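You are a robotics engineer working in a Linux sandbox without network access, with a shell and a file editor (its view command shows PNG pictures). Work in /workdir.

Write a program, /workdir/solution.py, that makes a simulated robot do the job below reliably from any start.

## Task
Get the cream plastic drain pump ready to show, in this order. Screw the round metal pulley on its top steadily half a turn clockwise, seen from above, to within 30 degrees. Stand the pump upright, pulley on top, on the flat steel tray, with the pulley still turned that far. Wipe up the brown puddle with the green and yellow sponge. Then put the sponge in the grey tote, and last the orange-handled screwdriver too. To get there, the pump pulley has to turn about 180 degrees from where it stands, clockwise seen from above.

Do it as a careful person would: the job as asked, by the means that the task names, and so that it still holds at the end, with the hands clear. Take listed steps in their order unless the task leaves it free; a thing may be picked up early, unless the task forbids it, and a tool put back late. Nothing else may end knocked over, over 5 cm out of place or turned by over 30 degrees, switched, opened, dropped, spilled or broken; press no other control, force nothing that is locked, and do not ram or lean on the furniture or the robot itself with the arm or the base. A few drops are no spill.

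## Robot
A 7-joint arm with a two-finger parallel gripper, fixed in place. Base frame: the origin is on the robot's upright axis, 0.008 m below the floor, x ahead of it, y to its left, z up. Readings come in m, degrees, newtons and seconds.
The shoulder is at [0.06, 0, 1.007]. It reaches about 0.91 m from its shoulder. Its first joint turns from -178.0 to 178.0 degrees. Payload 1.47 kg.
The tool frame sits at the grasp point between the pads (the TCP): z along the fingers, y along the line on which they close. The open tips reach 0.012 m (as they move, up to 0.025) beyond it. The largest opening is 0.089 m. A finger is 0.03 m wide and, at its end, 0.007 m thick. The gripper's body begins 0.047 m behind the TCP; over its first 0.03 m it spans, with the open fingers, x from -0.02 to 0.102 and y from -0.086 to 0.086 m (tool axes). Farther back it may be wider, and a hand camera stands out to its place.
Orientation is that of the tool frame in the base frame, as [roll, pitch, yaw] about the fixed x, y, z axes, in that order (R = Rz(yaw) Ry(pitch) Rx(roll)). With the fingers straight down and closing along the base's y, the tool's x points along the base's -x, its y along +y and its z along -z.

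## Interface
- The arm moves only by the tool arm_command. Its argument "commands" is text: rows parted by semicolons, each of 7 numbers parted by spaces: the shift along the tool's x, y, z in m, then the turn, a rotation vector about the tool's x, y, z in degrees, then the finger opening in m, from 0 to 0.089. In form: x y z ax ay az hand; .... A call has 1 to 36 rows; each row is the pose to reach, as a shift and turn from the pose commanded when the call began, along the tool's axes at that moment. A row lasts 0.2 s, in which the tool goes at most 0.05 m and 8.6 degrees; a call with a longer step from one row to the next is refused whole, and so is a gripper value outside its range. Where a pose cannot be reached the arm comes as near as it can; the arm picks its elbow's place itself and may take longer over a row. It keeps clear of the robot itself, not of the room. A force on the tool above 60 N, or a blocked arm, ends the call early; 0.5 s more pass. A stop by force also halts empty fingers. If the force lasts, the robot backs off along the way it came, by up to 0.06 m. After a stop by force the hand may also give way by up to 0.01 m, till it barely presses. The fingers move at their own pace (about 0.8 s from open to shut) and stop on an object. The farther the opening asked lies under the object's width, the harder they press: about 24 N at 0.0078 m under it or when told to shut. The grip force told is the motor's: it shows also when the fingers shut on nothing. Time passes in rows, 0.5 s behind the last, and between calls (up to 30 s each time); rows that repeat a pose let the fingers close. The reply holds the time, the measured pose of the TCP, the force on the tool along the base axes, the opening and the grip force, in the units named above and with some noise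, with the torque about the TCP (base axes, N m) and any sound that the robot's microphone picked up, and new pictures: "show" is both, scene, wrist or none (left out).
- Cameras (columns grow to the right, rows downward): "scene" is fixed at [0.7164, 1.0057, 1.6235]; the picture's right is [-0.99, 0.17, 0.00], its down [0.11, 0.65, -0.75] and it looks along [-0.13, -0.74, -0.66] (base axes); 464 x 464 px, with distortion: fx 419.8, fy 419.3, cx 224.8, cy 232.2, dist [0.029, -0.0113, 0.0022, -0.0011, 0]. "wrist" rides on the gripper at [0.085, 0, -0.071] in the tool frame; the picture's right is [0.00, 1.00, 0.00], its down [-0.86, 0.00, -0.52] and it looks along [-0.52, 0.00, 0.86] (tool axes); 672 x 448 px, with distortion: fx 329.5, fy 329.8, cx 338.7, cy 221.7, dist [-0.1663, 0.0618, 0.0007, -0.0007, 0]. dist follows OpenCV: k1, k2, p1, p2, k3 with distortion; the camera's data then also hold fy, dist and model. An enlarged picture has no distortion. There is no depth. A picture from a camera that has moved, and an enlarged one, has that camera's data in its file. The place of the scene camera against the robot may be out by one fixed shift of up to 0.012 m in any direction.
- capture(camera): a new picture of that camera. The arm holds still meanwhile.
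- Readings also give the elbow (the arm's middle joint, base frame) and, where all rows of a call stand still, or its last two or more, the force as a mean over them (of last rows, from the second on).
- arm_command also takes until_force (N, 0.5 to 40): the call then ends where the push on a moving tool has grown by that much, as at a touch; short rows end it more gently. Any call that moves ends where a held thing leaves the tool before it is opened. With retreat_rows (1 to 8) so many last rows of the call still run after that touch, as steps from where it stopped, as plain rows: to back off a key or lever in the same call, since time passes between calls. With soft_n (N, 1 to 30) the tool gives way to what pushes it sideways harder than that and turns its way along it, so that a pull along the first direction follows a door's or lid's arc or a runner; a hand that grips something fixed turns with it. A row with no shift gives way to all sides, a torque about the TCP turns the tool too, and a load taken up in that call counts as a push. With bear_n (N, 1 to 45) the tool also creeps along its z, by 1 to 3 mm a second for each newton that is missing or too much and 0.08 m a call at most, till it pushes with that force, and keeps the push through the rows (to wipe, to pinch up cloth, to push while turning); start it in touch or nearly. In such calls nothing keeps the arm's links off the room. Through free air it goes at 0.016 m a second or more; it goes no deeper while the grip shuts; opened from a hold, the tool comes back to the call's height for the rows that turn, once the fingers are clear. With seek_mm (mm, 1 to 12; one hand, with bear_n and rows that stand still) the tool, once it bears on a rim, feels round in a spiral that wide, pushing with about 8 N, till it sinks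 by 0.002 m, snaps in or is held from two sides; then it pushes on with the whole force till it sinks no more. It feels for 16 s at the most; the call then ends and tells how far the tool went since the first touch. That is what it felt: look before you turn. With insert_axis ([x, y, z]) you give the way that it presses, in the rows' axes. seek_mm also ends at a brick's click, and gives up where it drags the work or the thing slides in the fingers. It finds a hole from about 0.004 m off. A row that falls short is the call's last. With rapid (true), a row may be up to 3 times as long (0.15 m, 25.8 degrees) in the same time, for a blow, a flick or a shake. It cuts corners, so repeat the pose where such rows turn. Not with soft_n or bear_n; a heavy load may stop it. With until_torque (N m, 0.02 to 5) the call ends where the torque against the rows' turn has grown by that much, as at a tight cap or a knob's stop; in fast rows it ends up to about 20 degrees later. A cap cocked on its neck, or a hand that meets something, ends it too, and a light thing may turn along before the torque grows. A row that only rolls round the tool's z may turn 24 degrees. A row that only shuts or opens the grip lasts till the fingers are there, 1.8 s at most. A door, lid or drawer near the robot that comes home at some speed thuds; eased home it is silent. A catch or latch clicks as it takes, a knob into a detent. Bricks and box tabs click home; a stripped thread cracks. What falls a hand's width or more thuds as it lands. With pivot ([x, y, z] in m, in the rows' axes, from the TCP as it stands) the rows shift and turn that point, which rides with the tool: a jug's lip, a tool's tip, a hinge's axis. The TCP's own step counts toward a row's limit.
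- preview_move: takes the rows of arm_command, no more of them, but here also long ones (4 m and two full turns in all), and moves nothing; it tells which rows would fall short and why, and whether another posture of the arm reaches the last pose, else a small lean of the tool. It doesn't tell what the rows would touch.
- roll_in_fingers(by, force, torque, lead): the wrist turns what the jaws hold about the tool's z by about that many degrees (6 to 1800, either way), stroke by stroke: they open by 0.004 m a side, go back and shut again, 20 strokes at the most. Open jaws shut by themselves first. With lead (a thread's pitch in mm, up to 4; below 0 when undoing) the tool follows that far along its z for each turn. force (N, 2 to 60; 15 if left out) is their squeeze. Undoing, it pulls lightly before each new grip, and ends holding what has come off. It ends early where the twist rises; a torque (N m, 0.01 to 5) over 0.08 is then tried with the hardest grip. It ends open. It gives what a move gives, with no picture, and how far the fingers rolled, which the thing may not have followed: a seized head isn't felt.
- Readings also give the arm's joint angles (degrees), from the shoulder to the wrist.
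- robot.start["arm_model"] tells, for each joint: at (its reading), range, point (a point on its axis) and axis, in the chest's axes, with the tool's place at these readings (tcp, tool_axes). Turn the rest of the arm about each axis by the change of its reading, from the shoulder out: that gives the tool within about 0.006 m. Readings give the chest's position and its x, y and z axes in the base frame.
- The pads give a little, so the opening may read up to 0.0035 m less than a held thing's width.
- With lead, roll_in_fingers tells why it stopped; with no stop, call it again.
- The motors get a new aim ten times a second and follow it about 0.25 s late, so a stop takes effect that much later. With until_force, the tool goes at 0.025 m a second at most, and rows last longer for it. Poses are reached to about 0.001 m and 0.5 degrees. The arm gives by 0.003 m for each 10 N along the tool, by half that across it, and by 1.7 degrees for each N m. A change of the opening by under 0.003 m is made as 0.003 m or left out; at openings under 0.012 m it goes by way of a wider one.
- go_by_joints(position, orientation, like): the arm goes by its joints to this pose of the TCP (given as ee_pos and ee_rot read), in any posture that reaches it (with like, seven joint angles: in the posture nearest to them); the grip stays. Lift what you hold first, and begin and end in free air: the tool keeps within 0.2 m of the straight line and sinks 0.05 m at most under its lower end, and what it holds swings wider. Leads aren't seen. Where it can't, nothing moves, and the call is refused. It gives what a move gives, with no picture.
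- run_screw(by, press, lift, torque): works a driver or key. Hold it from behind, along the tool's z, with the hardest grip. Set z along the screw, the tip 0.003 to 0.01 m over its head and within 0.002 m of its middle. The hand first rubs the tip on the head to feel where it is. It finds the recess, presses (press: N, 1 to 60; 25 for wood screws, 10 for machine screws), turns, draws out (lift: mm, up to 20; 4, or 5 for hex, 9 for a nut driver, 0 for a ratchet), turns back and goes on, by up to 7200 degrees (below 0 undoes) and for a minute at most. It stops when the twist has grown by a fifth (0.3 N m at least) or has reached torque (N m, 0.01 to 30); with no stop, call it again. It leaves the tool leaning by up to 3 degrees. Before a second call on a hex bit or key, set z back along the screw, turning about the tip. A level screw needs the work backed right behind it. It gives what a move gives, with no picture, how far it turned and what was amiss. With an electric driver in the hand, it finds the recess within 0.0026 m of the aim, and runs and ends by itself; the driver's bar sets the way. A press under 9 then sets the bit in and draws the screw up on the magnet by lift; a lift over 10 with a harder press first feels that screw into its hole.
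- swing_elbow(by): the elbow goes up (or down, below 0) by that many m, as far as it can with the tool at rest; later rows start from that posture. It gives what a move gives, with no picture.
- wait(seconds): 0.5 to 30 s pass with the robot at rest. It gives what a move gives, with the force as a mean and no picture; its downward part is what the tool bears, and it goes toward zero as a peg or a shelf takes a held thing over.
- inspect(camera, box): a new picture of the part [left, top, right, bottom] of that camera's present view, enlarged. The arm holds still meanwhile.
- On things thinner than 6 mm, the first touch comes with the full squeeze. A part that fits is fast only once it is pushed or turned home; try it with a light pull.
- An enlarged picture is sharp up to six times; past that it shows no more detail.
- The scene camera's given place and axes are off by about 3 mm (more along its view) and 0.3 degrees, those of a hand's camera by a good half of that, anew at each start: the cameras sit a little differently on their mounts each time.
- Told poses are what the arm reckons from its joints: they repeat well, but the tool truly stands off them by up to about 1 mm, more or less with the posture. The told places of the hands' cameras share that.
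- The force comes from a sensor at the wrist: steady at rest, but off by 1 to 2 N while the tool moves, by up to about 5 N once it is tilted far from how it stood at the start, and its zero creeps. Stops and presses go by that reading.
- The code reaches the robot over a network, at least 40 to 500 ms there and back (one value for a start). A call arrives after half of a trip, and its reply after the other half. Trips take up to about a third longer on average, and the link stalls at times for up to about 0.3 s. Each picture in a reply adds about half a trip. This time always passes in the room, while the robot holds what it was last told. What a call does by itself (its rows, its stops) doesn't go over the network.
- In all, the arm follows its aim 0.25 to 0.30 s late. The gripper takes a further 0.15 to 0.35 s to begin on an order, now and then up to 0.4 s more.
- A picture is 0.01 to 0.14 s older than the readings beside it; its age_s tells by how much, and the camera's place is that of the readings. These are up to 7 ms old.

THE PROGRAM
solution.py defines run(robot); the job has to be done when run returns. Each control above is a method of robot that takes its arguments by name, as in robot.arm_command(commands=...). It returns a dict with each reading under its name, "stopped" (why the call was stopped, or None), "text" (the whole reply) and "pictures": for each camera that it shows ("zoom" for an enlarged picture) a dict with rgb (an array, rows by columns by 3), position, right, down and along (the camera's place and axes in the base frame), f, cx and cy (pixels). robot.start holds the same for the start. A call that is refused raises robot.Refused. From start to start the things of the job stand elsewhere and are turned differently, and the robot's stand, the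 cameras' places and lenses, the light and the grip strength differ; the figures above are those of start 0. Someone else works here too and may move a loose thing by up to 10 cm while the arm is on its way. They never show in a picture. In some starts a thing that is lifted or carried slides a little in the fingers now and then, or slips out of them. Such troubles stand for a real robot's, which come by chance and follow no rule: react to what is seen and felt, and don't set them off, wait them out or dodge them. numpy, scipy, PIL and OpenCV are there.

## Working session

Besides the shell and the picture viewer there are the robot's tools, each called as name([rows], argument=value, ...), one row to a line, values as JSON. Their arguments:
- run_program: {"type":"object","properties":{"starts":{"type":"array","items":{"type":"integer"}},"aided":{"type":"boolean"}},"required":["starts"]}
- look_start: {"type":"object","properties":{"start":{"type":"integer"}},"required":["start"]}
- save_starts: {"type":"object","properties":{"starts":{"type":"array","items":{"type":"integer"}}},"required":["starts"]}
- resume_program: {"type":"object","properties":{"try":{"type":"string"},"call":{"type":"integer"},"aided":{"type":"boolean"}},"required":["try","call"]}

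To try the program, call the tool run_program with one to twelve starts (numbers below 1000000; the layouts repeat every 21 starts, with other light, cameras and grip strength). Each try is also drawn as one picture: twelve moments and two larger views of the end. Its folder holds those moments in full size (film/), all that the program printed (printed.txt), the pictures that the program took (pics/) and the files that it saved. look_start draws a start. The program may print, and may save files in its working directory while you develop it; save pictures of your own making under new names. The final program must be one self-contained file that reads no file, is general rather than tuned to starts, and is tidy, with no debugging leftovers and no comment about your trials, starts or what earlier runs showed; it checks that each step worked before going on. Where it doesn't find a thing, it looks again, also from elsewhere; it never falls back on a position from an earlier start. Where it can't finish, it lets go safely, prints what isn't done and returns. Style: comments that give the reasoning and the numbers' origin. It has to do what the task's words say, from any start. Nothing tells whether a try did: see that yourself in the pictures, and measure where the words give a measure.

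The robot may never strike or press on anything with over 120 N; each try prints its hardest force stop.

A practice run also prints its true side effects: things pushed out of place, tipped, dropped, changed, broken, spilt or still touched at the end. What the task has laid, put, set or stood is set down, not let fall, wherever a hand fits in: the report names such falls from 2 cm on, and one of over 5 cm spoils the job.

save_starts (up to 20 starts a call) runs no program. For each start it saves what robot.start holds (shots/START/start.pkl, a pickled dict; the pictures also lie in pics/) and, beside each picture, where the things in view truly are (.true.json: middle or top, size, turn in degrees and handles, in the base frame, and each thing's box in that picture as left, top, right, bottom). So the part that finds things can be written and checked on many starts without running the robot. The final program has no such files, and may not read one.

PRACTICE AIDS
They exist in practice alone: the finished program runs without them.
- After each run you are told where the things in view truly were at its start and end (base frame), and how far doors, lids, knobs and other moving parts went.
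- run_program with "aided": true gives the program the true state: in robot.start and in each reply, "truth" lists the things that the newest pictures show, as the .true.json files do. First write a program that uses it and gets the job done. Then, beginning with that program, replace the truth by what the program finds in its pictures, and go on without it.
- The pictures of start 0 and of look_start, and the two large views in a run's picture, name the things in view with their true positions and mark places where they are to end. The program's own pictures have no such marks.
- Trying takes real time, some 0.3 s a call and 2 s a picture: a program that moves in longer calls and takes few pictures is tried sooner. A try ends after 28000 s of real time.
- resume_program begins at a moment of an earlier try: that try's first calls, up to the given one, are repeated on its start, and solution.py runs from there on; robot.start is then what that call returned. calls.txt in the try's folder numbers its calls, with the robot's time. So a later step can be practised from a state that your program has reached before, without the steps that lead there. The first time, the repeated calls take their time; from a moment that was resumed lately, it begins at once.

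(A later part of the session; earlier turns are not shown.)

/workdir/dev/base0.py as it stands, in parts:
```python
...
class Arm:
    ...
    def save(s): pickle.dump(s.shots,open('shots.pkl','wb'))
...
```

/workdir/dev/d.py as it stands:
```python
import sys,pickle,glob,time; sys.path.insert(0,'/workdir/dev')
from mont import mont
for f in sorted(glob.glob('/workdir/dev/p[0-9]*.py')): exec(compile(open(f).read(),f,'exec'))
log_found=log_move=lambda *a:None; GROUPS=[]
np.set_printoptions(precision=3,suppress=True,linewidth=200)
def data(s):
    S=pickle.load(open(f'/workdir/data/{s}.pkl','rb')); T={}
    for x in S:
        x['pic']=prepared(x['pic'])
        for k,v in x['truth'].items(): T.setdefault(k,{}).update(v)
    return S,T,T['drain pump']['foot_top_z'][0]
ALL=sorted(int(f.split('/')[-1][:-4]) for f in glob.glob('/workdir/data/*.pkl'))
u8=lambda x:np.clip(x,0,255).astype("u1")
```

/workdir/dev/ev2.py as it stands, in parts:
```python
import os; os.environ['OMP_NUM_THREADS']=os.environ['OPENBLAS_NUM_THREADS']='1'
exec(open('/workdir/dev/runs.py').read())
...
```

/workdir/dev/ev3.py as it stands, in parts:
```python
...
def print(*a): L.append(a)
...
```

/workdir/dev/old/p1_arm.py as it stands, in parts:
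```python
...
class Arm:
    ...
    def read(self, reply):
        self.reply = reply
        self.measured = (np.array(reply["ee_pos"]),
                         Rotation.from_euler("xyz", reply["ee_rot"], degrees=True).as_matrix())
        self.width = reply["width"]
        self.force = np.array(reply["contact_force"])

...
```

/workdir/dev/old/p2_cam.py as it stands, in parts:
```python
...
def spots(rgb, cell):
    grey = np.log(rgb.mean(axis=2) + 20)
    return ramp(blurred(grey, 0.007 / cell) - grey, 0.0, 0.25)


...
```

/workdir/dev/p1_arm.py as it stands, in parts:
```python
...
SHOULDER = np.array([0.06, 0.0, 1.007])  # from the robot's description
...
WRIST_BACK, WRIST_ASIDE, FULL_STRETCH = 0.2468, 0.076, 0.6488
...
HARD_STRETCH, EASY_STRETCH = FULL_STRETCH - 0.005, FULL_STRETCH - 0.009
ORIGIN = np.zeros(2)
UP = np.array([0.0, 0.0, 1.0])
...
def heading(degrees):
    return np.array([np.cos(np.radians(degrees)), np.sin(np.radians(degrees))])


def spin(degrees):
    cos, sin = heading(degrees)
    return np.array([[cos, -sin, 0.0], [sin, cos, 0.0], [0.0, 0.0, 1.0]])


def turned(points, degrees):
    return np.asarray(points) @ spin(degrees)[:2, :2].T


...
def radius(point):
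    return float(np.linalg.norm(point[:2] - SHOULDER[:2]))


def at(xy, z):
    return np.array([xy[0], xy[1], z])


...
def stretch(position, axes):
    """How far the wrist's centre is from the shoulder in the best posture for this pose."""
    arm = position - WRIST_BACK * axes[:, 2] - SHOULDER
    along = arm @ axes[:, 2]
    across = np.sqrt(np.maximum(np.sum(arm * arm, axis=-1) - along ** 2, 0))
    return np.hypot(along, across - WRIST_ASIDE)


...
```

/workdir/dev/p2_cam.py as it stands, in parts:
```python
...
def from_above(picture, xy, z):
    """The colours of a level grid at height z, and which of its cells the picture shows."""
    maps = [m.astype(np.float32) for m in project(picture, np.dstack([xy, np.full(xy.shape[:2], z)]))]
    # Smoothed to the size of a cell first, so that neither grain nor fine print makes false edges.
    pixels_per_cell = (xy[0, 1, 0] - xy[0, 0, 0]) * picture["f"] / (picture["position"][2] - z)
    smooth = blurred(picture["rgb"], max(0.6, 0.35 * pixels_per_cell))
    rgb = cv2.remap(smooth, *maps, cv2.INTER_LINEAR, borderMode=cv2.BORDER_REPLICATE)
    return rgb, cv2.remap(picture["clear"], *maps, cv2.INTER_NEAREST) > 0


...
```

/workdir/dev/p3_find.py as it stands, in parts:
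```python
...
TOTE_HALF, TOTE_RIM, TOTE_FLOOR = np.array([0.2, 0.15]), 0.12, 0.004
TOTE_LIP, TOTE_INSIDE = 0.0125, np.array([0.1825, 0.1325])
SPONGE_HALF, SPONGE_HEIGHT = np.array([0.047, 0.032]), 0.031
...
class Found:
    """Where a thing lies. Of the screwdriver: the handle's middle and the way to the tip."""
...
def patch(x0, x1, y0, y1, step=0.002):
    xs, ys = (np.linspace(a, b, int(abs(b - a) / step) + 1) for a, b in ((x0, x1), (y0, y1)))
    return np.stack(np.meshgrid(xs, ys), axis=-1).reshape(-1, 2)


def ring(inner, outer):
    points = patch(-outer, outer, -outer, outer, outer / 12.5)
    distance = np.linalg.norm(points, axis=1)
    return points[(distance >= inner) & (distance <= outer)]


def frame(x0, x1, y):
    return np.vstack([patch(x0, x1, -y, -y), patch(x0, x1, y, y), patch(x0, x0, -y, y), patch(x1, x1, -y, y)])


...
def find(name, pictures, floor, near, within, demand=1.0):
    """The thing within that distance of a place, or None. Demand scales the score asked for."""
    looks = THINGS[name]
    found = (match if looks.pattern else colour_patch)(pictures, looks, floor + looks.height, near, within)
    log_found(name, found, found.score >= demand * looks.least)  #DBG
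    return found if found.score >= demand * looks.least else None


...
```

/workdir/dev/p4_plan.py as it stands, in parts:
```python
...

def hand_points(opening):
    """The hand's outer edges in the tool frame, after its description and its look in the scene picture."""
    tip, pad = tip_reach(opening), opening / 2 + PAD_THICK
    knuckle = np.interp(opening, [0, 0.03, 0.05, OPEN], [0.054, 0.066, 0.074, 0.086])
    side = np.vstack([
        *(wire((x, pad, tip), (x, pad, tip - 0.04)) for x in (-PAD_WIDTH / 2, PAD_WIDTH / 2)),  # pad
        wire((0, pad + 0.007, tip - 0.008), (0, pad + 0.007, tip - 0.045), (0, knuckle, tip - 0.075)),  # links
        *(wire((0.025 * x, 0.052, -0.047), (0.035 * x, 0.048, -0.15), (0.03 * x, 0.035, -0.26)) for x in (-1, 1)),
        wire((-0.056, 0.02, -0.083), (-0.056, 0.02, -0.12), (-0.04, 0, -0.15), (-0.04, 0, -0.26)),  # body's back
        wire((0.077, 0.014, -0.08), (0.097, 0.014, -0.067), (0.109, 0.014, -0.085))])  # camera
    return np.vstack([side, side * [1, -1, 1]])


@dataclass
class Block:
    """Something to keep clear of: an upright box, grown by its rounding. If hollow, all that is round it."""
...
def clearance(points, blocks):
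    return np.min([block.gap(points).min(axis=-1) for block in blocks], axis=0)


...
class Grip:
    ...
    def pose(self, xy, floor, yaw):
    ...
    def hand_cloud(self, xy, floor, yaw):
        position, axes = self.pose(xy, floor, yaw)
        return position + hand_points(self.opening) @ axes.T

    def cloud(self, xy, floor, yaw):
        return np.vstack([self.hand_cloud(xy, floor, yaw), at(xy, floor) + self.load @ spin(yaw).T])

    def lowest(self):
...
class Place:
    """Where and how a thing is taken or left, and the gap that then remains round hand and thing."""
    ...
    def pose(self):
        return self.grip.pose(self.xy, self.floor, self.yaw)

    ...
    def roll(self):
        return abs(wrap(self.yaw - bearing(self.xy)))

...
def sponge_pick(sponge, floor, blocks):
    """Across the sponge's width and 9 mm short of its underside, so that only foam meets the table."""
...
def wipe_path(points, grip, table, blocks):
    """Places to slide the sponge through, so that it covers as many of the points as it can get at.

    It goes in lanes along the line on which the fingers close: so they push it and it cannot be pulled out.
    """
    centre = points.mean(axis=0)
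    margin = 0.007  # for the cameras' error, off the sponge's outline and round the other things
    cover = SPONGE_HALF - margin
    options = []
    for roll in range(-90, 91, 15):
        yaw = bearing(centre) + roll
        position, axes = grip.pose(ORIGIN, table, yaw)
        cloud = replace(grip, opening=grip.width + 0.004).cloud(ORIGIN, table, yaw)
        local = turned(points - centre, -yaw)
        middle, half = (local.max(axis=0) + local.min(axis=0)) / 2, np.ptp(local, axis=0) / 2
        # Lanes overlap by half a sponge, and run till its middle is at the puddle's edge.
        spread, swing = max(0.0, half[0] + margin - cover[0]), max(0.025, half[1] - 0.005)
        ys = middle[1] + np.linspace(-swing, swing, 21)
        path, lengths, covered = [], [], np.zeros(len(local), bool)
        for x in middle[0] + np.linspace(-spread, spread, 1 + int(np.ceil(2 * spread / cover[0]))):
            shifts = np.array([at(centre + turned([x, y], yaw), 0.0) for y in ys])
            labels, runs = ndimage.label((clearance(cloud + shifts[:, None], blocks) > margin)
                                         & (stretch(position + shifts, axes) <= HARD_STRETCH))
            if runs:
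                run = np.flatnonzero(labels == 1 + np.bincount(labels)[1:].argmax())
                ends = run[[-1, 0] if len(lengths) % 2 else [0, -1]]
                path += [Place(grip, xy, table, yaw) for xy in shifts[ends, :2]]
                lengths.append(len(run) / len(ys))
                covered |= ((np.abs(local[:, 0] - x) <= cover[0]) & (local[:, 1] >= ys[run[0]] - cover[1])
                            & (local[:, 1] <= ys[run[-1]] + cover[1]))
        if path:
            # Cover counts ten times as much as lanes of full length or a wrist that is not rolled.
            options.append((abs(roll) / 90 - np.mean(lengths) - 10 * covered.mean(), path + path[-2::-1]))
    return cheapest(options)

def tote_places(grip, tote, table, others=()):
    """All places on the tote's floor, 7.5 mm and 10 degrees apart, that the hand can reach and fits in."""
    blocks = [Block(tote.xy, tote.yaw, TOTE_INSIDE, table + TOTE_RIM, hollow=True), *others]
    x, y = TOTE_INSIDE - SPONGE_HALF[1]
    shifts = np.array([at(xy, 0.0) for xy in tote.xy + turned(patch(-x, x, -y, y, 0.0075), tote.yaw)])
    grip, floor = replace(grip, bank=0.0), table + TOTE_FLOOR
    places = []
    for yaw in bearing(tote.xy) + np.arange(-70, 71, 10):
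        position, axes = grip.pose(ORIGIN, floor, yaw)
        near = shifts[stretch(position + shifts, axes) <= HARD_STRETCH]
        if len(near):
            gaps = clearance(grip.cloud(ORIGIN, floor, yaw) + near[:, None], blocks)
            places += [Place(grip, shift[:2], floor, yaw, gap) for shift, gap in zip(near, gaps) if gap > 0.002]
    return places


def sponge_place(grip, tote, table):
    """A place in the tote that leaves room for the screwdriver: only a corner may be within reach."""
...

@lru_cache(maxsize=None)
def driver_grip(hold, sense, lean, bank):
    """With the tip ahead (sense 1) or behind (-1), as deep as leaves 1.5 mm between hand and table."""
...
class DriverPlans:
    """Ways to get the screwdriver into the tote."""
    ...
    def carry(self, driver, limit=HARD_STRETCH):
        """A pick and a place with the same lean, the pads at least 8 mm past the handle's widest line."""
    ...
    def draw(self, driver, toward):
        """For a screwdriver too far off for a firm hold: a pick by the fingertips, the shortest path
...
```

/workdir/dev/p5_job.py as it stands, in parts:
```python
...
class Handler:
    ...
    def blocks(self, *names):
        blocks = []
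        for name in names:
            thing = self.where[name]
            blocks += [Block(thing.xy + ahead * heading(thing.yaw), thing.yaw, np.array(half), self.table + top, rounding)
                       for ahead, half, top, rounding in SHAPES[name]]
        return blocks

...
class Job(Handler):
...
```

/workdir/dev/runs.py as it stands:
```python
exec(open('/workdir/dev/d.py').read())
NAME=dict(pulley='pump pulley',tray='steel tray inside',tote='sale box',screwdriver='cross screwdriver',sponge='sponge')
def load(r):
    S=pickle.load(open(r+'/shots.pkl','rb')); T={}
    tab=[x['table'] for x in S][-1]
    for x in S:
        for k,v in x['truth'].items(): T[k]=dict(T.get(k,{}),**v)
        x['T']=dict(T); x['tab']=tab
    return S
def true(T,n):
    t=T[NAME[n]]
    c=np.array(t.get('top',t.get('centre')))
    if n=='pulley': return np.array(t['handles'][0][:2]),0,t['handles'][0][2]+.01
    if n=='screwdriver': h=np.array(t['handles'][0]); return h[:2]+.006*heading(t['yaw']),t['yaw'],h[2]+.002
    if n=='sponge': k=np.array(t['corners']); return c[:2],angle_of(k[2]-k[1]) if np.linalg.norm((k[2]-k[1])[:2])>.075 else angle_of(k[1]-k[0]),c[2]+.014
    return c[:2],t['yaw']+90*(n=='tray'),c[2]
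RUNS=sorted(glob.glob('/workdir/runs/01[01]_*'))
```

View /workdir/runs/012_start19/film.png

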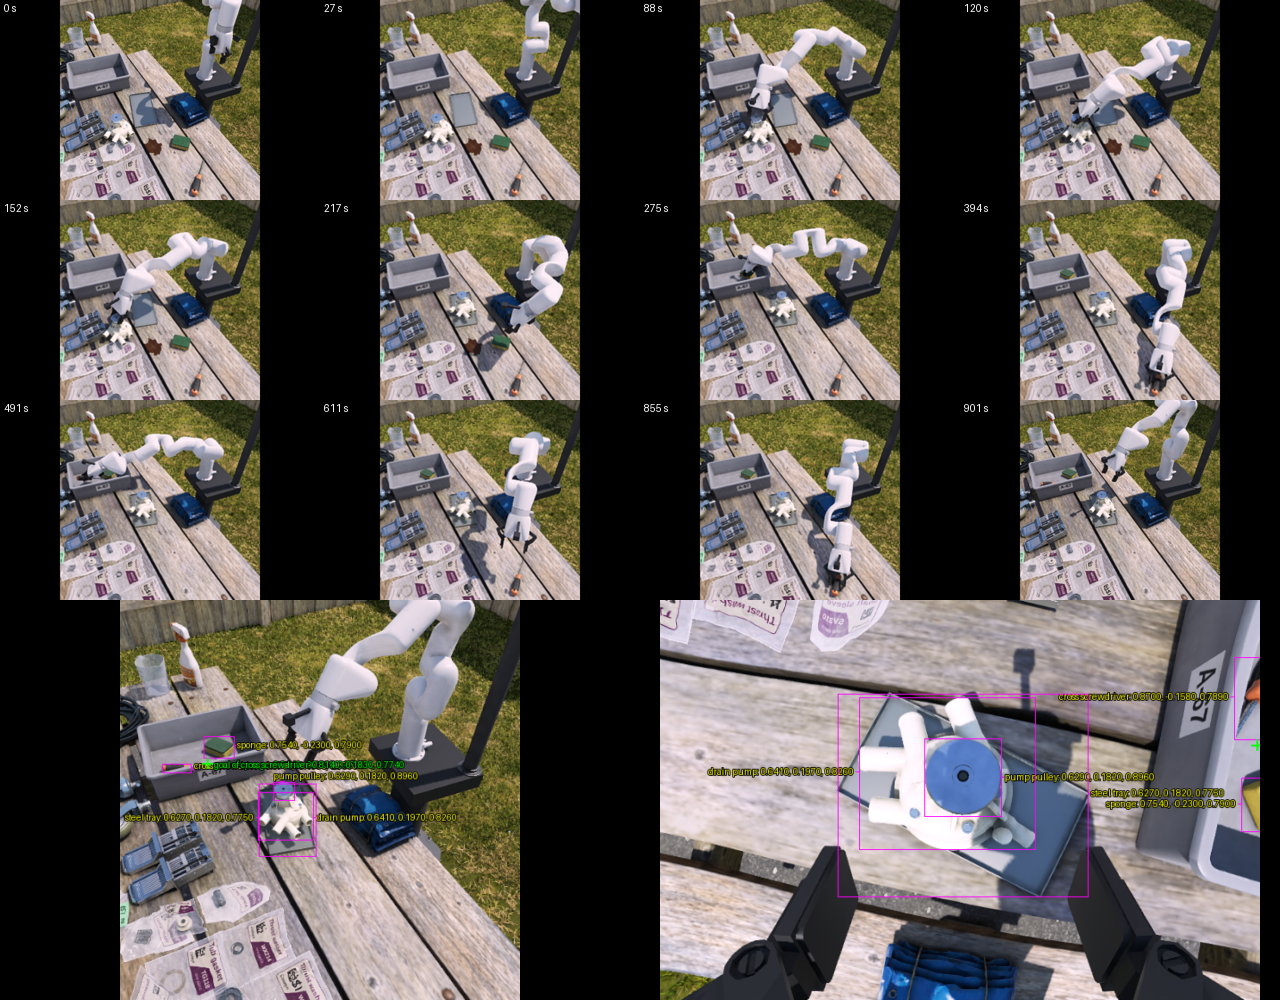

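View /workdir/view/b.png

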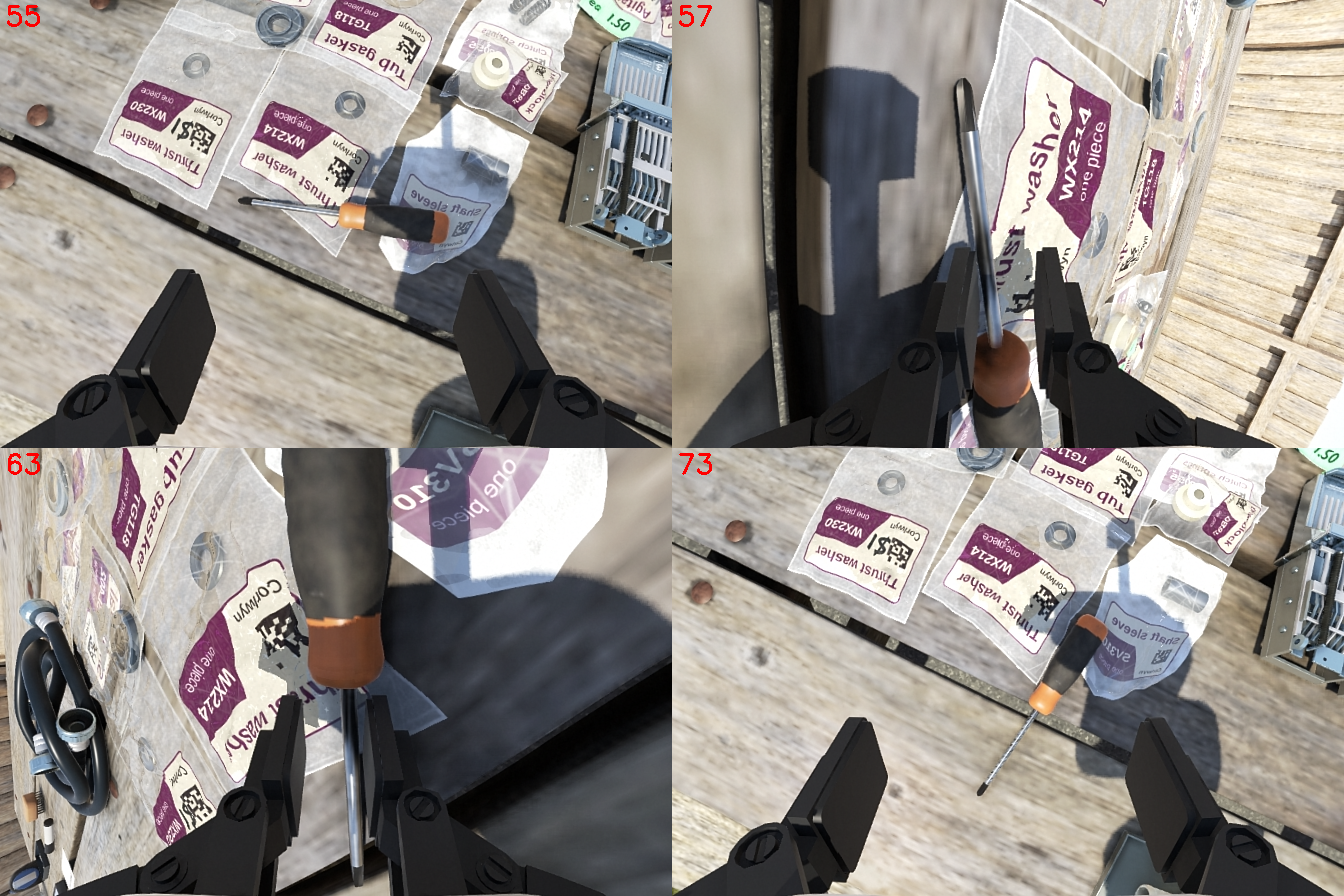

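View /workdir/view/a.png

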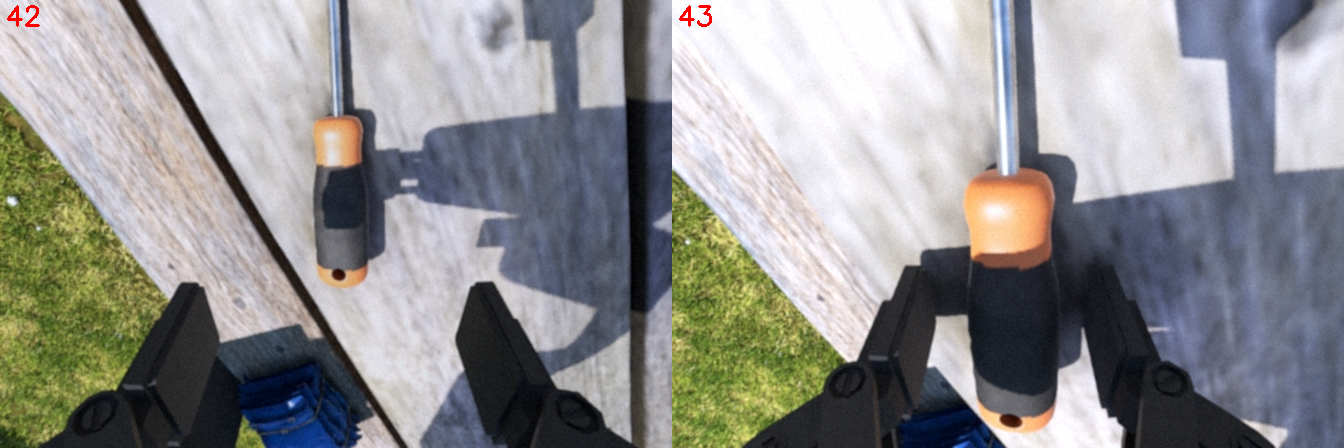

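```bash
cd /workdir && for r in runs/01[01]_*; do if grep -q "slipped" $r/log.txt; then echo == $r; grep -B3 -A8 "slipped" $r/log.txt | sed -E 's/ err.* w / /; s/\[(-?[0-9]+, ){6}-?[0-9]+\]//; s/ +/ /g' | grep -v " 0.088" | cut -c1-130; fi; done; for r in runs/01[012]_*; do echo -n "${r: -11}: "; grep -E "PICK|DRAW" $r/log.txt | awk '{printf "%s%s ", substr($1,1,1),$2}' | cut -c1-40; echo; done | tr '\n' ' '; python3 - <<'EOF'
import pickle
s=pickle.load(open('/workdir/shots/19/start.pkl','rb'))
print(s['arm_model'])
from PIL import Image
import glob
f=sorted(glob.glob('/workdir/runs/012_start19/film/*')); print([x.split('/')[-1] for x in f])
ims=[Image.open(f[i]).convert('RGB') for i in (2,6,7,8,9,10)]
W=Image.new('RGB',(1500,1000))
for k,im in enumerate(ims):
    w=im.size[0]; box=(int(.12*w),int(.05*w),int(.92*w),int(.85*w))
    W.paste(im.crop(box).resize((500,500),Image.LANCZOS),(k%3*500,k//3*500))
W.save('/workdir/view/a.png')
EOF
```

```text
== runs/010_start0
 t=140.0 [0.8292 0.1345 0.9325] 0.0587 23.3 
 t=142.4 [0.7425 0.0896 0.934 ] 0.0005 2.4 stopped in row 7: the held thing left the tool; the commanded pose is now t 
 MISSED #18 tray ([0.7209, -0.0306], 98, 0.11, '') true [0.619, 0.031, 0.77] -177.0
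The pulley has slipped out of the fingers.
 FOUND #20 tray ([0.6184, 0.028], 93, 0.73, '') true [0.619, 0.031, 0.77] -177.0
 FOUND #21 pulley ([0.7814, 0.0891], 1, 0.37, '') true [[0.782, 0.092, 0.894]] None
--
 t=188.3 [0.758 0.0217 0.9326] 0.0173 2.8 stopped in row 1: the held thing left the tool; the commanded pose is now t 
 MISSED #29 tray ([0.7067, -0.0671], 98, 0.09, '') true [0.619, 0.031, 0.77] -177.0
 t=190.9 [0.7581 0.0212 0.9299] 0.0 17.8 stopped in row 4: the force on the tool changed by as much as was asked; th 
The pulley has slipped out of the fingers.
 t=192.9 [0.7578 0.022 0.9299] 0.08 0.1 [('mean force', [0.39, 0.15, 0.56])]
 t=194.5 [0.7399 0.0205 0.9718] 0.08 0.1 
 FOUND #31 tray ([0.6186, 0.0279], 93, 0.77, '') true [0.619, 0.031, 0.77] -177.0
 FOUND #32 pulley ([0.7667, 0.012], 0, 0.58, '') true [[0.767, 0.014, 0.894]] None
== runs/010_start18
 t=131.6 [ 0.7648 -0.4583 0.9246] 0.0584 27.4 
 t=133.8 [ 0.6792 -0.4288 0.9252] 0.0063 0.1 stopped in row 7: the held thing left the tool; the commanded pose is now t 
 MISSED #18 tray ([0.4548, -0.4648], 138, 0.09, '') true [0.54, -0.378, 0.761] 122.0
The pulley has slipped out of the fingers.
 FOUND #20 tray ([0.5409, -0.3811], 32, 0.69, '') true [0.54, -0.378, 0.761] 122.0
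 FOUND #21 pulley ([0.7245, -0.4326], 0, 0.39, '') true [[0.722, -0.434, 0.885]] None
== runs/011_start9
 MISSED #41 screwdriver ([0.6732, 0.394], 184, 0.28, '') true [[0.683, 0.395, 0.773]] -174.0
 t=313.1 [0.6684 0.3928 0.7878] 0.034 23.9 [('mean force', [0.27, 0.88, 0.09])]
 t=315.1 [0.6684 0.3921 0.9179] 0.0 19.3 stopped in row 6: the held thing left the tool; the commanded pose is now t 
The screwdriver has slipped out of the fingers.
 FOUND #42 screwdriver ([0.6892, 0.3477], 175, 0.74, '') true [[0.698, 0.347, 0.773]] 176.0
 FOUND #43 screwdriver ([0.6889, 0.3475], 176, 0.78, '') true [[0.698, 0.347, 0.773]] 176.0
 PICK 35 0 0.014500000000000004 -33.12465285645408 PLACE [ 0.79016671 -0.42998354] -2.171143056229795 0.03163569520335982
--
 MISSED #45 screwdriver ([0.6885, 0.3491], 176, 0.34, '') true [[0.698, 0.347, 0.773]] 176.0
 t=341.4 [0.6826 0.3478 0.788 ] 0.0337 24.1 [('mean force', [0.45, 0.89, -0.04])]
 t=343.4 [0.6823 0.3481 0.9231] 0.0 19.2 stopped in row 6: the held thing left the tool; the commanded pose is now t 
The screwdriver has slipped out of the fingers.
 FOUND #46 screwdriver ([0.704, 0.3424], 171, 0.7, '') true [[0.712, 0.342, 0.773]] 171.0
 PICK 35 0 0.014500000000000004 -36.82127695313403 PLACE [ 0.79016671 -0.42998354] -2.171143056229795 0.03163569520335982
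 FOUND #47 screwdriver ([0.7038, 0.3427], 170, 0.67, '') true [[0.712, 0.342, 0.773]] 171.0
 t=363.5 [0.6979 0.3427 0.7882] 0.058 0.0 
/010_start0: P30 P30 P30 P30 P30 P30   010_start14: P30 P45   010_start18: P30 D0.075 D0.075 D0.075 D0.075 P40   /010_start5: P30 P5   /011_start0: P30 P10   /011_start1: P30   011_start11: P30 P45   011_start13: P30 P40 P30   011_start16: P30 P35   /011_start2: P30 P25   /011_start3: P30 P10   /011_start4: P30 P35   /011_start6: P30 P30   /011_start7: P30 P30   /011_start8: P30 P0   /011_start9: P30 P35 P35 P35   /012_start1: P30 P5 P5 P5 P5 P5 P5 P5 P5 P5   012_start12: P30 P5   012_start15: P30 P35 D0.007 D0.007 D0.007 P45   012_start17: P30 D0.007 P50   012_start19: P30 P55 P55 P55 P55 P55 P55 P55 P55   012_start20: P30 P35   {'at': [58.34, -19.67, 0.56, 104.06, 0.19, 95.63, -121.12], 'range': [[-175.0, 175.0], [-116.0, 118.0], [-175.0, 175.0], [-3.0, 181.0], [-175.0, 175.0], [-95.0, 178.0], [-175.0, 175.0]], 'point': [[0.06, 0.0, 0.0], [0.06, 0.0, 0.0], [0.0082, -0.084, 0.2759], [0.0337, -0.0416, 0.2936], [0.2057, 0.2439, 0.4042], [0.2057, 0.2439, 0.4042], [0.245, 0.3089, 0.3072]], 'axis': [[0.0, 0.0, 1.0], [-0.8512, 0.5249, 0.0], [-0.1767, -0.2866, 0.9416], [-0.856, 0.517, -0.0033], [0.5142, 0.8521, 0.0979], [-0.8562, 0.5167, 0.0], [-0.0001, -0.0002, -1.0]], 'slides': [False, False, False, False, False, False, False], 'tcp': [0.2449, 0.3089, 0.1574], 'tool_axes': [[-1.0, -0.0002, 0.0001], [-0.0002, 1.0, -0.0002], [-0.0001, -0.0002, -1.0]]}
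['00_0s.png', '01_27s.png', '02_88s.png', '03_120s.png', '04_152s.png', '05_217s.png', '06_275s.png', '07_394s.png', '08_491s.png', '09_611s.png', '10_855s.png', '11_901s.png']
```

View /workdir/view/a.png

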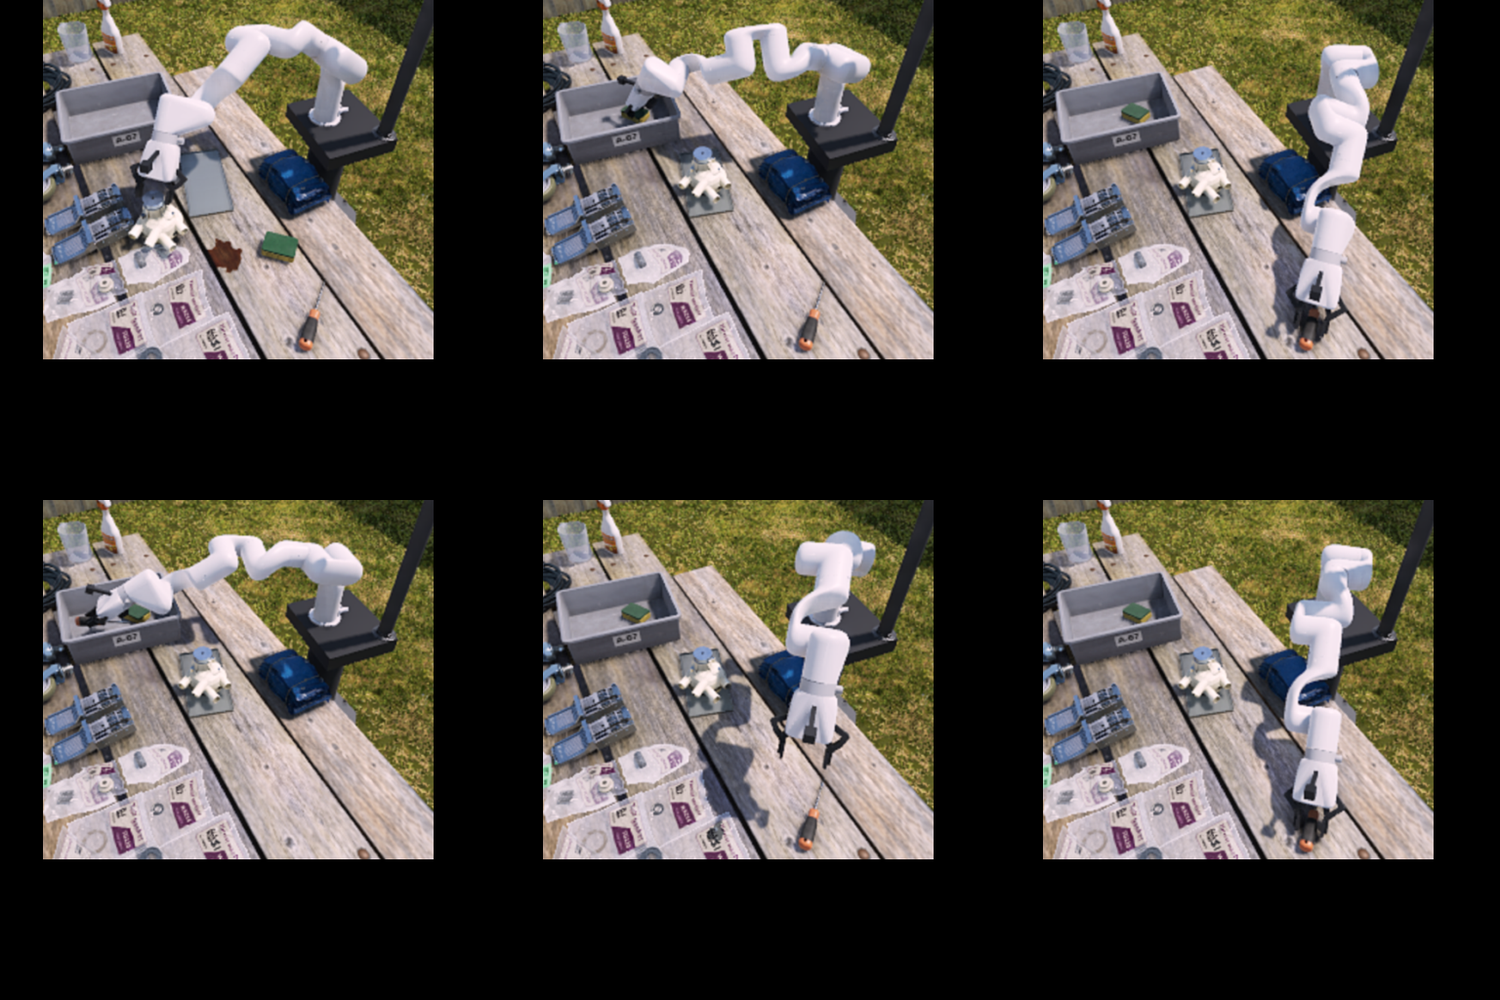

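```bash
cd /workdir && cat > dev/t6.py <<'EOF'
exec(open('/workdir/dev/runs.py').read())
import re
M=pickle.load(open('/workdir/shots/19/start.pkl','rb'))['arm_model']
def fk(q):
    R=np.eye(3); t=np.zeros(3); P=[];A=[]
    for a0,p,ax,qq in zip(M['at'],M['point'],M['axis'],q):
        p=R@np.array(p)+t; ax=R@np.array(ax); P.append(p+[0,0,1.007]); A.append(ax)
        r=Rotation.from_rotvec(np.radians(qq-a0)*ax).as_matrix(); R=r@R; t=r@(t-p)+p
    return P,A,R@np.array(M['tcp'])+t+[0,0,1.007]
if __name__=='__main__':
  for r in sorted(glob.glob('/workdir/runs/'+(sys.argv[1] if len(sys.argv)>1 else '01[012]_*'))):
    tote=None; out=[]
    for l in open(r+'/log.txt'):
        m=re.search(r'FOUND #\d+ tote \(\[([-\d.]+), ([-\d.]+)\], (-?\d+).*true \[([-\d.]+), ([-\d.]+), ([-\d.]+)\] ([-\d.]+)',l)
        if m: v=list(map(float,m.groups())); tote=(np.array(v[3:5]),v[6],v[5]-.002+TOTE_RIM)
        m=re.search(r't=([\d.]+) \[([^\]]*)\] err.*\[((?:-?\d+, ){6}-?\d+)\](.*)',l)
        if m and tote:
            p=np.array(m[2].split(),float); q=eval(m[3]); P,A,tcp=fk(q); w=P[5]+p-tcp
            rim=np.vstack([frame(-h[0],h[0],h[1]) for h in (TOTE_HALF,TOTE_HALF-TOTE_LIP)]); rim=np.column_stack([turned(rim,tote[1])+tote[0],np.full(len(rim),tote[2])])
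            K=KDTree(rim)
            d1=K.query(np.linspace(w,w-.075*A[5],10))[0].min()
            d2=K.query(np.linspace(w-.075*A[5],w-.075*A[5]-.1*A[4],10))[0].min()
            d0=K.query(np.linspace(w,w+.03*A[5],10))[0].min()
            lean=np.degrees(np.arccos(-A[6][2]))
            out.append((min(d1,d2),f'{r[-11:]} t={m[1]} lean {lean:.0f} w={"sp" if "w 0.04" in l else "sd"} left {d0:.3f} right {d1:.3f} back {d2:.3f} over {w[2]-tote[2]:.3f} tilt {np.degrees(np.arcsin(A[5][2])):.0f} {m[4][-22:]}', 'block' in l or 'short' in l))
    o=[x for x in out if x[2] and x[0]<.08]+[min([x for x in out if not x[2]])]
    for x in o:
        if x[0]<.09: print(x[1])
EOF
python3 dev/t6.py
```

```text
010_start14 t=292.8 lean 45 w=sd left 0.039 right 0.044 back 0.063 over 0.031 tilt 6 much as was asked; th 
010_start18 t=389.2 lean 41 w=sd left 0.056 right 0.050 back 0.053 over 0.056 tilt 10   
011_start11 t=274.1 lean 45 w=sd left 0.047 right 0.046 back 0.063 over 0.040 tilt 23 much as was asked; th 
011_start13 t=321.4 lean 29 w=sd left 0.103 right 0.085 back 0.085 over 0.094 tilt 9 [-0.45, -0.41, 0.04])]
011_start16 t=297.4 lean 35 w=sd left 0.070 right 0.083 back 0.120 over 0.082 tilt -24 much as was asked; th 
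/011_start2 t=292.4 lean 30 w=sd left 0.102 right 0.083 back 0.083 over 0.099 tilt 12  [0.36, -0.55, 1.33])]
/011_start3 t=260.1 lean 30 w=sd left 0.105 right 0.087 back 0.087 over 0.097 tilt 8 , [0.45, -0.19, 0.8])]
/011_start4 t=278.6 lean 35 w=sd left 0.073 right 0.063 back 0.063 over 0.071 tilt 6  [0.47, -0.87, 0.74])]
/011_start7 t=298.8 lean 30 w=sd left 0.088 right 0.087 back 0.087 over 0.088 tilt 1  [-0.35, 0.27, 0.13])]
/011_start8 t=235.5 lean 31 w=sd left 0.101 right 0.086 back 0.086 over 0.099 tilt 16 [-1.16, -0.06, 0.39])]
/011_start9 t=387.5 lean 35 w=sd left 0.073 right 0.067 back 0.067 over 0.071 tilt 3 , [1.1, 0.55, -0.31])]
012_start15 t=449.9 lean 46 w=sd left 0.052 right 0.033 back 0.033 over 0.050 tilt 13  fell short
012_start15 t=453.6 lean 45 w=sd left 0.082 right 0.065 back 0.065 over 0.082 tilt 15  fell short
012_start15 t=451.4 lean 46 w=sd left 0.053 right 0.033 back 0.033 over 0.050 tilt 13  
012_start17 t=379.4 lean 49 w=sd left 0.086 right 0.042 back 0.042 over 0.086 tilt 47  much as was asked; th
012_start19 t=337.6 lean 58 w=sd left 0.056 right 0.024 back 0.024 over 0.046 tilt 20 mething outside); the 
012_start19 t=490.9 lean 59 w=sd left 0.047 right 0.030 back 0.030 over 0.035 tilt 9 mething outside); the 
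012_start19 t=568.1 lean 57 w=sd left 0.045 right 0.038 back 0.038 over 0.029 tilt -2 mething outside); the 
012_start19 t=645.3 lean 58 w=sd left 0.037 right 0.037 back 0.037 over 0.016 tilt -9 mething outside); the 
012_start19 t=721.1 lean 57 w=sd left 0.037 right 0.037 back 0.040 over 0.015 tilt -12 mething outside); the 
012_start19 t=797.1 lean 57 w=sd left 0.040 right 0.038 back 0.036 over 0.013 tilt -10  fell short
012_start19 t=413.8 lean 57 w=sd left 0.051 right 0.024 back 0.024 over 0.041 tilt 15 s much as was asked; t
012_start20 t=293.9 lean 35 w=sd left 0.073 right 0.072 back 0.073 over 0.072 tilt -0  
```

```bash
cd /workdir && cat > dev/t7.py <<'EOF'
__name__='x'
exec(open('/workdir/dev/t6.py').read())
for r in sorted(glob.glob('/workdir/runs/01[012]_*')):
    o=[]
    for l in open(r+'/log.txt'):
        m=re.search(r't=([\d.]+) \[([^\]]*)\] err.*\[((?:-?\d+, ){6}-?\d+)\](.*)',l)
        if 'PLACE' in l: o.append(None)
        if m and o and o[-1] is None and re.search(r'w 0.0[34]\d* [1-9]',l):
            p=np.array(m[2].split(),float); q=eval(m[3]); P,A,tcp=fk(q)
            if p[2]>.87 or not('row' in l or 'short' in l): continue
            z=A[6]; back=tcp-WRIST_BACK*z; t=SHOULDER-back; t-=(t@z)*z; t/=np.linalg.norm(t); right=np.cross(t,z)
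            d=P[5]-back
            o[-1]='L%.0f nomtilt %.0f swing %.0f (%.1f) st %.3f'%(np.degrees(np.arccos(-z[2])),-np.degrees(np.arcsin(right[2])),-np.degrees(np.arctan2(d@right,d@t)),-A[5]@right,stretch(tcp,np.column_stack([z,z,z])))
    print(r[-11:],' | '.join([x for x in o if x][:4]))
EOF
python3 dev/t7.py; cat dev/t5.py | head -50
```

```text
/010_start0 
010_start14 L31 nomtilt -17 swing 1 (1.0) st 0.643 | L45 nomtilt 10 swing -6 (1.0) st 0.644
010_start18 L30 nomtilt -3 swing 16 (1.0) st 0.642 | L40 nomtilt -2 swing 19 (0.9) st 0.642
/010_start5 L30 nomtilt -6 swing 15 (1.0) st 0.642 | L5 nomtilt 5 swing 12 (1.0) st 0.630
/011_start0 L30 nomtilt -3 swing 9 (1.0) st 0.635 | L10 nomtilt -1 swing 10 (1.0) st 0.577
/011_start1 
011_start11 L30 nomtilt -11 swing 7 (1.0) st 0.643 | L45 nomtilt 22 swing 2 (1.0) st 0.640
011_start13 L31 nomtilt -4 swing 18 (1.0) st 0.582 | L29 nomtilt 6 swing 6 (1.0) st 0.643
011_start16 L30 nomtilt -10 swing 10 (1.0) st 0.641 | L35 nomtilt -27 swing 8 (1.0) st 0.641
/011_start2 L31 nomtilt 3 swing 18 (0.9) st 0.637 | L25 nomtilt -5 swing 14 (1.0) st 0.643
/011_start3 L30 nomtilt 2 swing 11 (1.0) st 0.622 | L11 nomtilt -11 swing 8 (1.0) st 0.599
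/011_start4 L29 nomtilt -16 swing 16 (1.0) st 0.611 | L35 nomtilt -1 swing 13 (1.0) st 0.637
/011_start6 L31 nomtilt -17 swing 14 (1.0) st 0.640 | L30 nomtilt -2 swing 12 (1.0) st 0.644
/011_start7 L30 nomtilt -21 swing 16 (1.0) st 0.621 | L30 nomtilt -2 swing 6 (1.0) st 0.637
/011_start8 L31 nomtilt 9 swing 14 (1.0) st 0.643 | L1 nomtilt -0 swing 12 (1.0) st 0.624
/011_start9 L30 nomtilt -21 swing 15 (1.0) st 0.592 | L35 nomtilt -2 swing 10 (1.0) st 0.642
/012_start1 L30 nomtilt 6 swing 7 (1.0) st 0.642
012_start12 L30 nomtilt -12 swing -14 (1.0) st 0.638 | L5 nomtilt 0 swing -12 (1.0) st 0.625
012_start15 L31 nomtilt -11 swing 17 (1.0) st 0.617 | L46 nomtilt 8 swing 6 (1.0) st 0.644
012_start17 L30 nomtilt -1 swing 17 (1.0) st 0.633 | L49 nomtilt 49 swing 16 (1.0) st 0.585
012_start19 L31 nomtilt -22 swing 22 (0.9) st 0.575 | L58 nomtilt -4 swing 28 (0.9) st 0.633 | L57 nomtilt -5 swing 24 (0.9) st 0.632 | L59 nomtilt -4 swing 14 (1.0) st 0.636
012_start20 L31 nomtilt -10 swing 5 (1.0) st 0.613 | L34 nomtilt -2 swing 2 (1.0) st 0.631
exec(open('/workdir/dev/runs.py').read())
ims=[]
for r in RUNS[1::2]:
    S=load(r); K=[k for k,x in enumerate(S) if 'read_body' in x['tag'] and 'locate' not in x['tag']]
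    for k in (K[0],K[-1]):
        x=S[k]; p=prepared(x['pic']); fl=x['tab']+(k!=K[0])*.002
        c=find('pulley',[p],fl,x['where']['pulley'][0],.02,-9).xy
        chart = Map([p], c, 0.08, fl + 0.08, 0.001)
        rgb, seen = chart.views[0]
        blueness = np.log((rgb[..., 2] + 10) / (rgb[..., 0] + 10))
        around = cv2.morphologyEx(blueness, cv2.MORPH_OPEN, cv2.getStructuringElement(cv2.MORPH_ELLIPSE, (15, 15)))
        ims+=[cv2.resize(u8(a),None,fx=1.4,fy=1.4) for a in (rgb,255*ramp(blueness - around, 0.15, 0.35))]
mont(ims,8,'view/a.png')
```

```bash
cd /workdir && python3 - <<'EOF'
def sub(f,*pairs):
    s=open(f).read()
    for a,b in pairs:
        assert s.count(a)==1,(f,a,s.count(a))
        s=s.replace(a,b)
    open(f,'w').write(s)
open('dev/sub.py','w').write('''def sub(f,*pairs):
    f='/workdir/dev/'+f; s=open(f).read()
    for a,b in pairs:
        assert s.count(a)==1,(f,a,s.count(a))
        s=s.replace(a,b)
    open(f,'w').write(s)
''')
sub('dev/p1_arm.py',('''    return np.array([xy[0], xy[1], z])''','''    """A place, or an array of places, at that height."""
    return np.concatenate([xy[..., :2], np.full_like(xy[..., :1], z)], axis=-1)'''))
sub('dev/p2_cam.py',('np.dstack([xy, np.full(xy.shape[:2], z)])','at(xy, z)'))
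sub('dev/p4_plan.py',
('''@dataclass
class Block:''','''def wrist_points(position, axes):
    """The underside of the wrist, which hangs low when the hand leans far.

    It is a tube of 38 mm radius that stands out 0.09 m to the right of the wrist's centre. That centre
    lies toward the shoulder, but the arm swings it round the tool's axis by -10 to 20 degrees.
    """
    back = position - WRIST_BACK * axes[:, 2]
    right = np.cross(SHOULDER - back, axes[:, 2])
    right /= np.linalg.norm(right, axis=-1, keepdims=True)
    tube = np.vstack([turned(patch(WRIST_ASIDE, WRIST_ASIDE, 0, 0.09, 0.045), -swing) for swing in (-10, 20)])
    centres = back[..., None, :] + tube @ np.stack([np.cross(axes[:, 2], right), right], axis=-2)
    downward = [-UP] + [at(heading(turn), -1.0) / np.sqrt(2) for turn in range(0, 360, 60)]
    return np.concatenate([centres + 0.038 * way for way in downward], axis=-2)


@dataclass
class Block:'''),
('''        return position + hand_points(self.opening) @ axes.T

    def cloud(self, xy, floor, yaw):
        return np.vstack([self.hand_cloud(xy, floor, yaw), at(xy, floor) + self.load @ spin(yaw).T])
''','''        points = position[..., None, :] + hand_points(self.opening) @ axes.T
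        return np.concatenate([points, wrist_points(position, axes)], axis=-2)

    def cloud(self, xy, floor, yaw):
        """Points on wrist, hand and load. Like pose, it also takes an array of places."""
        load = at(xy, floor)[..., None, :] + self.load @ spin(yaw).T
        return np.concatenate([self.hand_cloud(xy, floor, yaw), load], axis=-2)
'''),
('''        position, axes = grip.pose(ORIGIN, table, yaw)
        cloud = replace(grip, opening=grip.width + 0.004).cloud(ORIGIN, table, yaw)
''',''),
('''    cover = SPONGE_HALF - margin
''','''    cover, shut = SPONGE_HALF - margin, replace(grip, opening=grip.width + 0.004)
'''),
('''            shifts = np.array([at(centre + turned([x, y], yaw), 0.0) for y in ys])
            labels, runs = ndimage.label((clearance(cloud + shifts[:, None], blocks) > margin)
                                         & (stretch(position + shifts, axes) <= HARD_STRETCH))
''','''            lane = centre + turned([[x, y] for y in ys], yaw)
            labels, runs = ndimage.label((clearance(shut.cloud(lane, table, yaw), blocks) > margin)
                                         & (stretch(*grip.pose(lane, table, yaw)) <= HARD_STRETCH))
'''),
('shifts[ends, :2]','lane[ends]'),
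('''    shifts = np.array([at(xy, 0.0) for xy in tote.xy + turned(patch(-x, x, -y, y, 0.0075), tote.yaw)])
''','''    spots = tote.xy + turned(patch(-x, x, -y, y, 0.0075), tote.yaw)
'''),
('''        position, axes = grip.pose(ORIGIN, floor, yaw)
        near = shifts[stretch(position + shifts, axes) <= HARD_STRETCH]
        if len(near):
            gaps = clearance(grip.cloud(ORIGIN, floor, yaw) + near[:, None], blocks)
            places += [Place(grip, shift[:2], floor, yaw, gap) for shift, gap in zip(near, gaps) if gap > 0.002]
''','''        near = spots[stretch(*grip.pose(spots, floor, yaw)) <= HARD_STRETCH]
        gaps = clearance(grip.cloud(near, floor, yaw), blocks)
        places += [Place(grip, xy, floor, yaw, gap) for xy, gap in zip(near, gaps) if gap > 0.002]
'''),
('def hand_points(opening):','@lru_cache(maxsize=None)\ndef hand_points(opening):'))
EOF
cat dev/t4.py | head -30; cat dev/truth.py | head -20
```

```text
exec(open('/workdir/dev/runs.py').read())
ims=[]
for r,k in [('011_start2',42),('011_start4',37)]:
    S=load('runs/'+r); x=S[k]; P=[prepared(y['pic']) for y in S[k-1:k+1]]; c,y,z=true(x['T'],'tote')
    f=find('tote',P,x['tab'],c,0.13,-9)
    m=Map(P,c,0.25,x['tab']+TOTE_RIM,0.001); m2=Map(P,c,0.25,x['tab']+TOTE_RIM,0.002)
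    ims+=[u8(v[0]) for v in m.views]+[cv2.resize(u8(255*np.abs(m2.layer('edge'))),None,fx=2,fy=2)]
    for ax,sg in product((0,1),(-1,1)):
        prof=[]
        for d in np.arange(-.016,.033,.002):
            q=patch(.2-d,.2-d,-.13,.13) if ax==0 else patch(-.18,.18,.15-d,.15-d)
            prof.append(m2.sample('edge',turned(q*sg,y)+c,y+90*ax).mean())
        print(r,ax,sg,np.round(100*np.array(prof)).astype(int))
print('insets          ',np.arange(-16,33,2))
mont(ims,3,'view/a.png')
import json,pickle,numpy as np
def truth(s):
    T={}
    for k in (s%21, s%21+21):
        try:
            for c in ('scene','wrist'):
                for t in json.load(open(f'/workdir/shots/{k}/pics/000_{c}.true.json'))['things']: T[t['name']]=t
        except FileNotFoundError: pass
    return T
```

```bash
cd /workdir && cat > dev/t8.py <<'EOF'
import os; os.environ['OMP_NUM_THREADS']=os.environ['OPENBLAS_NUM_THREADS']='1'
exec(open('/workdir/dev/runs.py').read())
def layout(s):
    rs=sorted(glob.glob(f'/workdir/runs/01[012]_start{s}'))
    J=Job.__new__(Job)
    if rs:
        S=load(rs[-1]); J.table=S[0]['tab']; J.where={n:Found(f[0],f[1]) for n,f in S[6]['found']}
    else:
        S,T,J.table=data(s); P=[x['pic'] for x in S[:7]]
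        J.where={n:Found(*true(T,n)[:2]) for n in NAME}; J.where['puddle']=find('puddle',P,J.table,SHOULDER[:2],1.05)
    J.where['pulley']=Found(J.where['tray'].xy,0); J.bare_spot=(J.where['puddle'].xy+J.where['sponge'].xy)/2
    return J
def d(p): return 'L%d b%d r%.0f g%.0f'%(p.grip.lean,p.grip.bank,p.roll(),1000*p.gap) if p else 'NONE'
def plan(J):
    t=time.time(); W=J.where; B=J.blocks('pulley','tray','tote','screwdriver')
    pk=sponge_pick(W['sponge'],J.table,B)
    if not pk: return 'sponge NONE'
    pk.gap=clearance(pk.grip.hand_cloud(pk.xy,pk.floor,pk.yaw),B)
    w=wipe_path(W['puddle'].xy+ring(0,.048),replace(pk.grip,bank=0),J.table,B)
    pl=sponge_place(pk.grip,W['tote'],J.table); o=f'sp {d(pk)} wipe {w and len(w)} -> {d(pl)}'
    if not pl: return o
    W['sponge']=Found(pl.xy,pl.yaw)
    P=DriverPlans(W['tote'],J.table,J.blocks('pulley','tray','tote'),J.blocks('sponge')); c=P.carry(W['screwdriver'])
    if not c:
        dr=P.draw(W['screwdriver'],J.bare_spot)
        if not dr: return o+' DRAW NONE r=%.3f'%radius(W['screwdriver'].xy)
        o+=' | DRAW %s w%.0f d%.0f %.0fmm %.0fdeg'%(d(dr[0]),1000*dr[0].grip.width,1000*dr[0].grip.depth,1000*np.linalg.norm(dr[2].xy-W['screwdriver'].xy),dr[2].yaw-W['screwdriver'].yaw); c=P.carry(dr[2])
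    return o+f' | sd {d(c[0])} -> {d(c[1])} {time.time()-t:.0f}s'
if __name__=='__main__':
    for s in range(21): print(s,plan(layout(s)),flush=True)
EOF
python3 dev/t8.py
```

```text
Traceback (most recent call last):
  File "/workdir/dev/t8.py", line 30, in <module>
    for s in range(21): print(s,plan(layout(s)),flush=True)
                                ~~~~^^^^^^^^^^^
  File "/workdir/dev/t8.py", line 16, in plan
    pk=sponge_pick(W['sponge'],J.table,B)
  File "/workdir/dev/p4_plan.py", line 168, in sponge_pick
    if 2 * sponge.half[1] < (width + height) / 2:  # it stands on its edge
           ~~~~~~~~~~~^^^
TypeError: 'NoneType' object is not subscriptable
```

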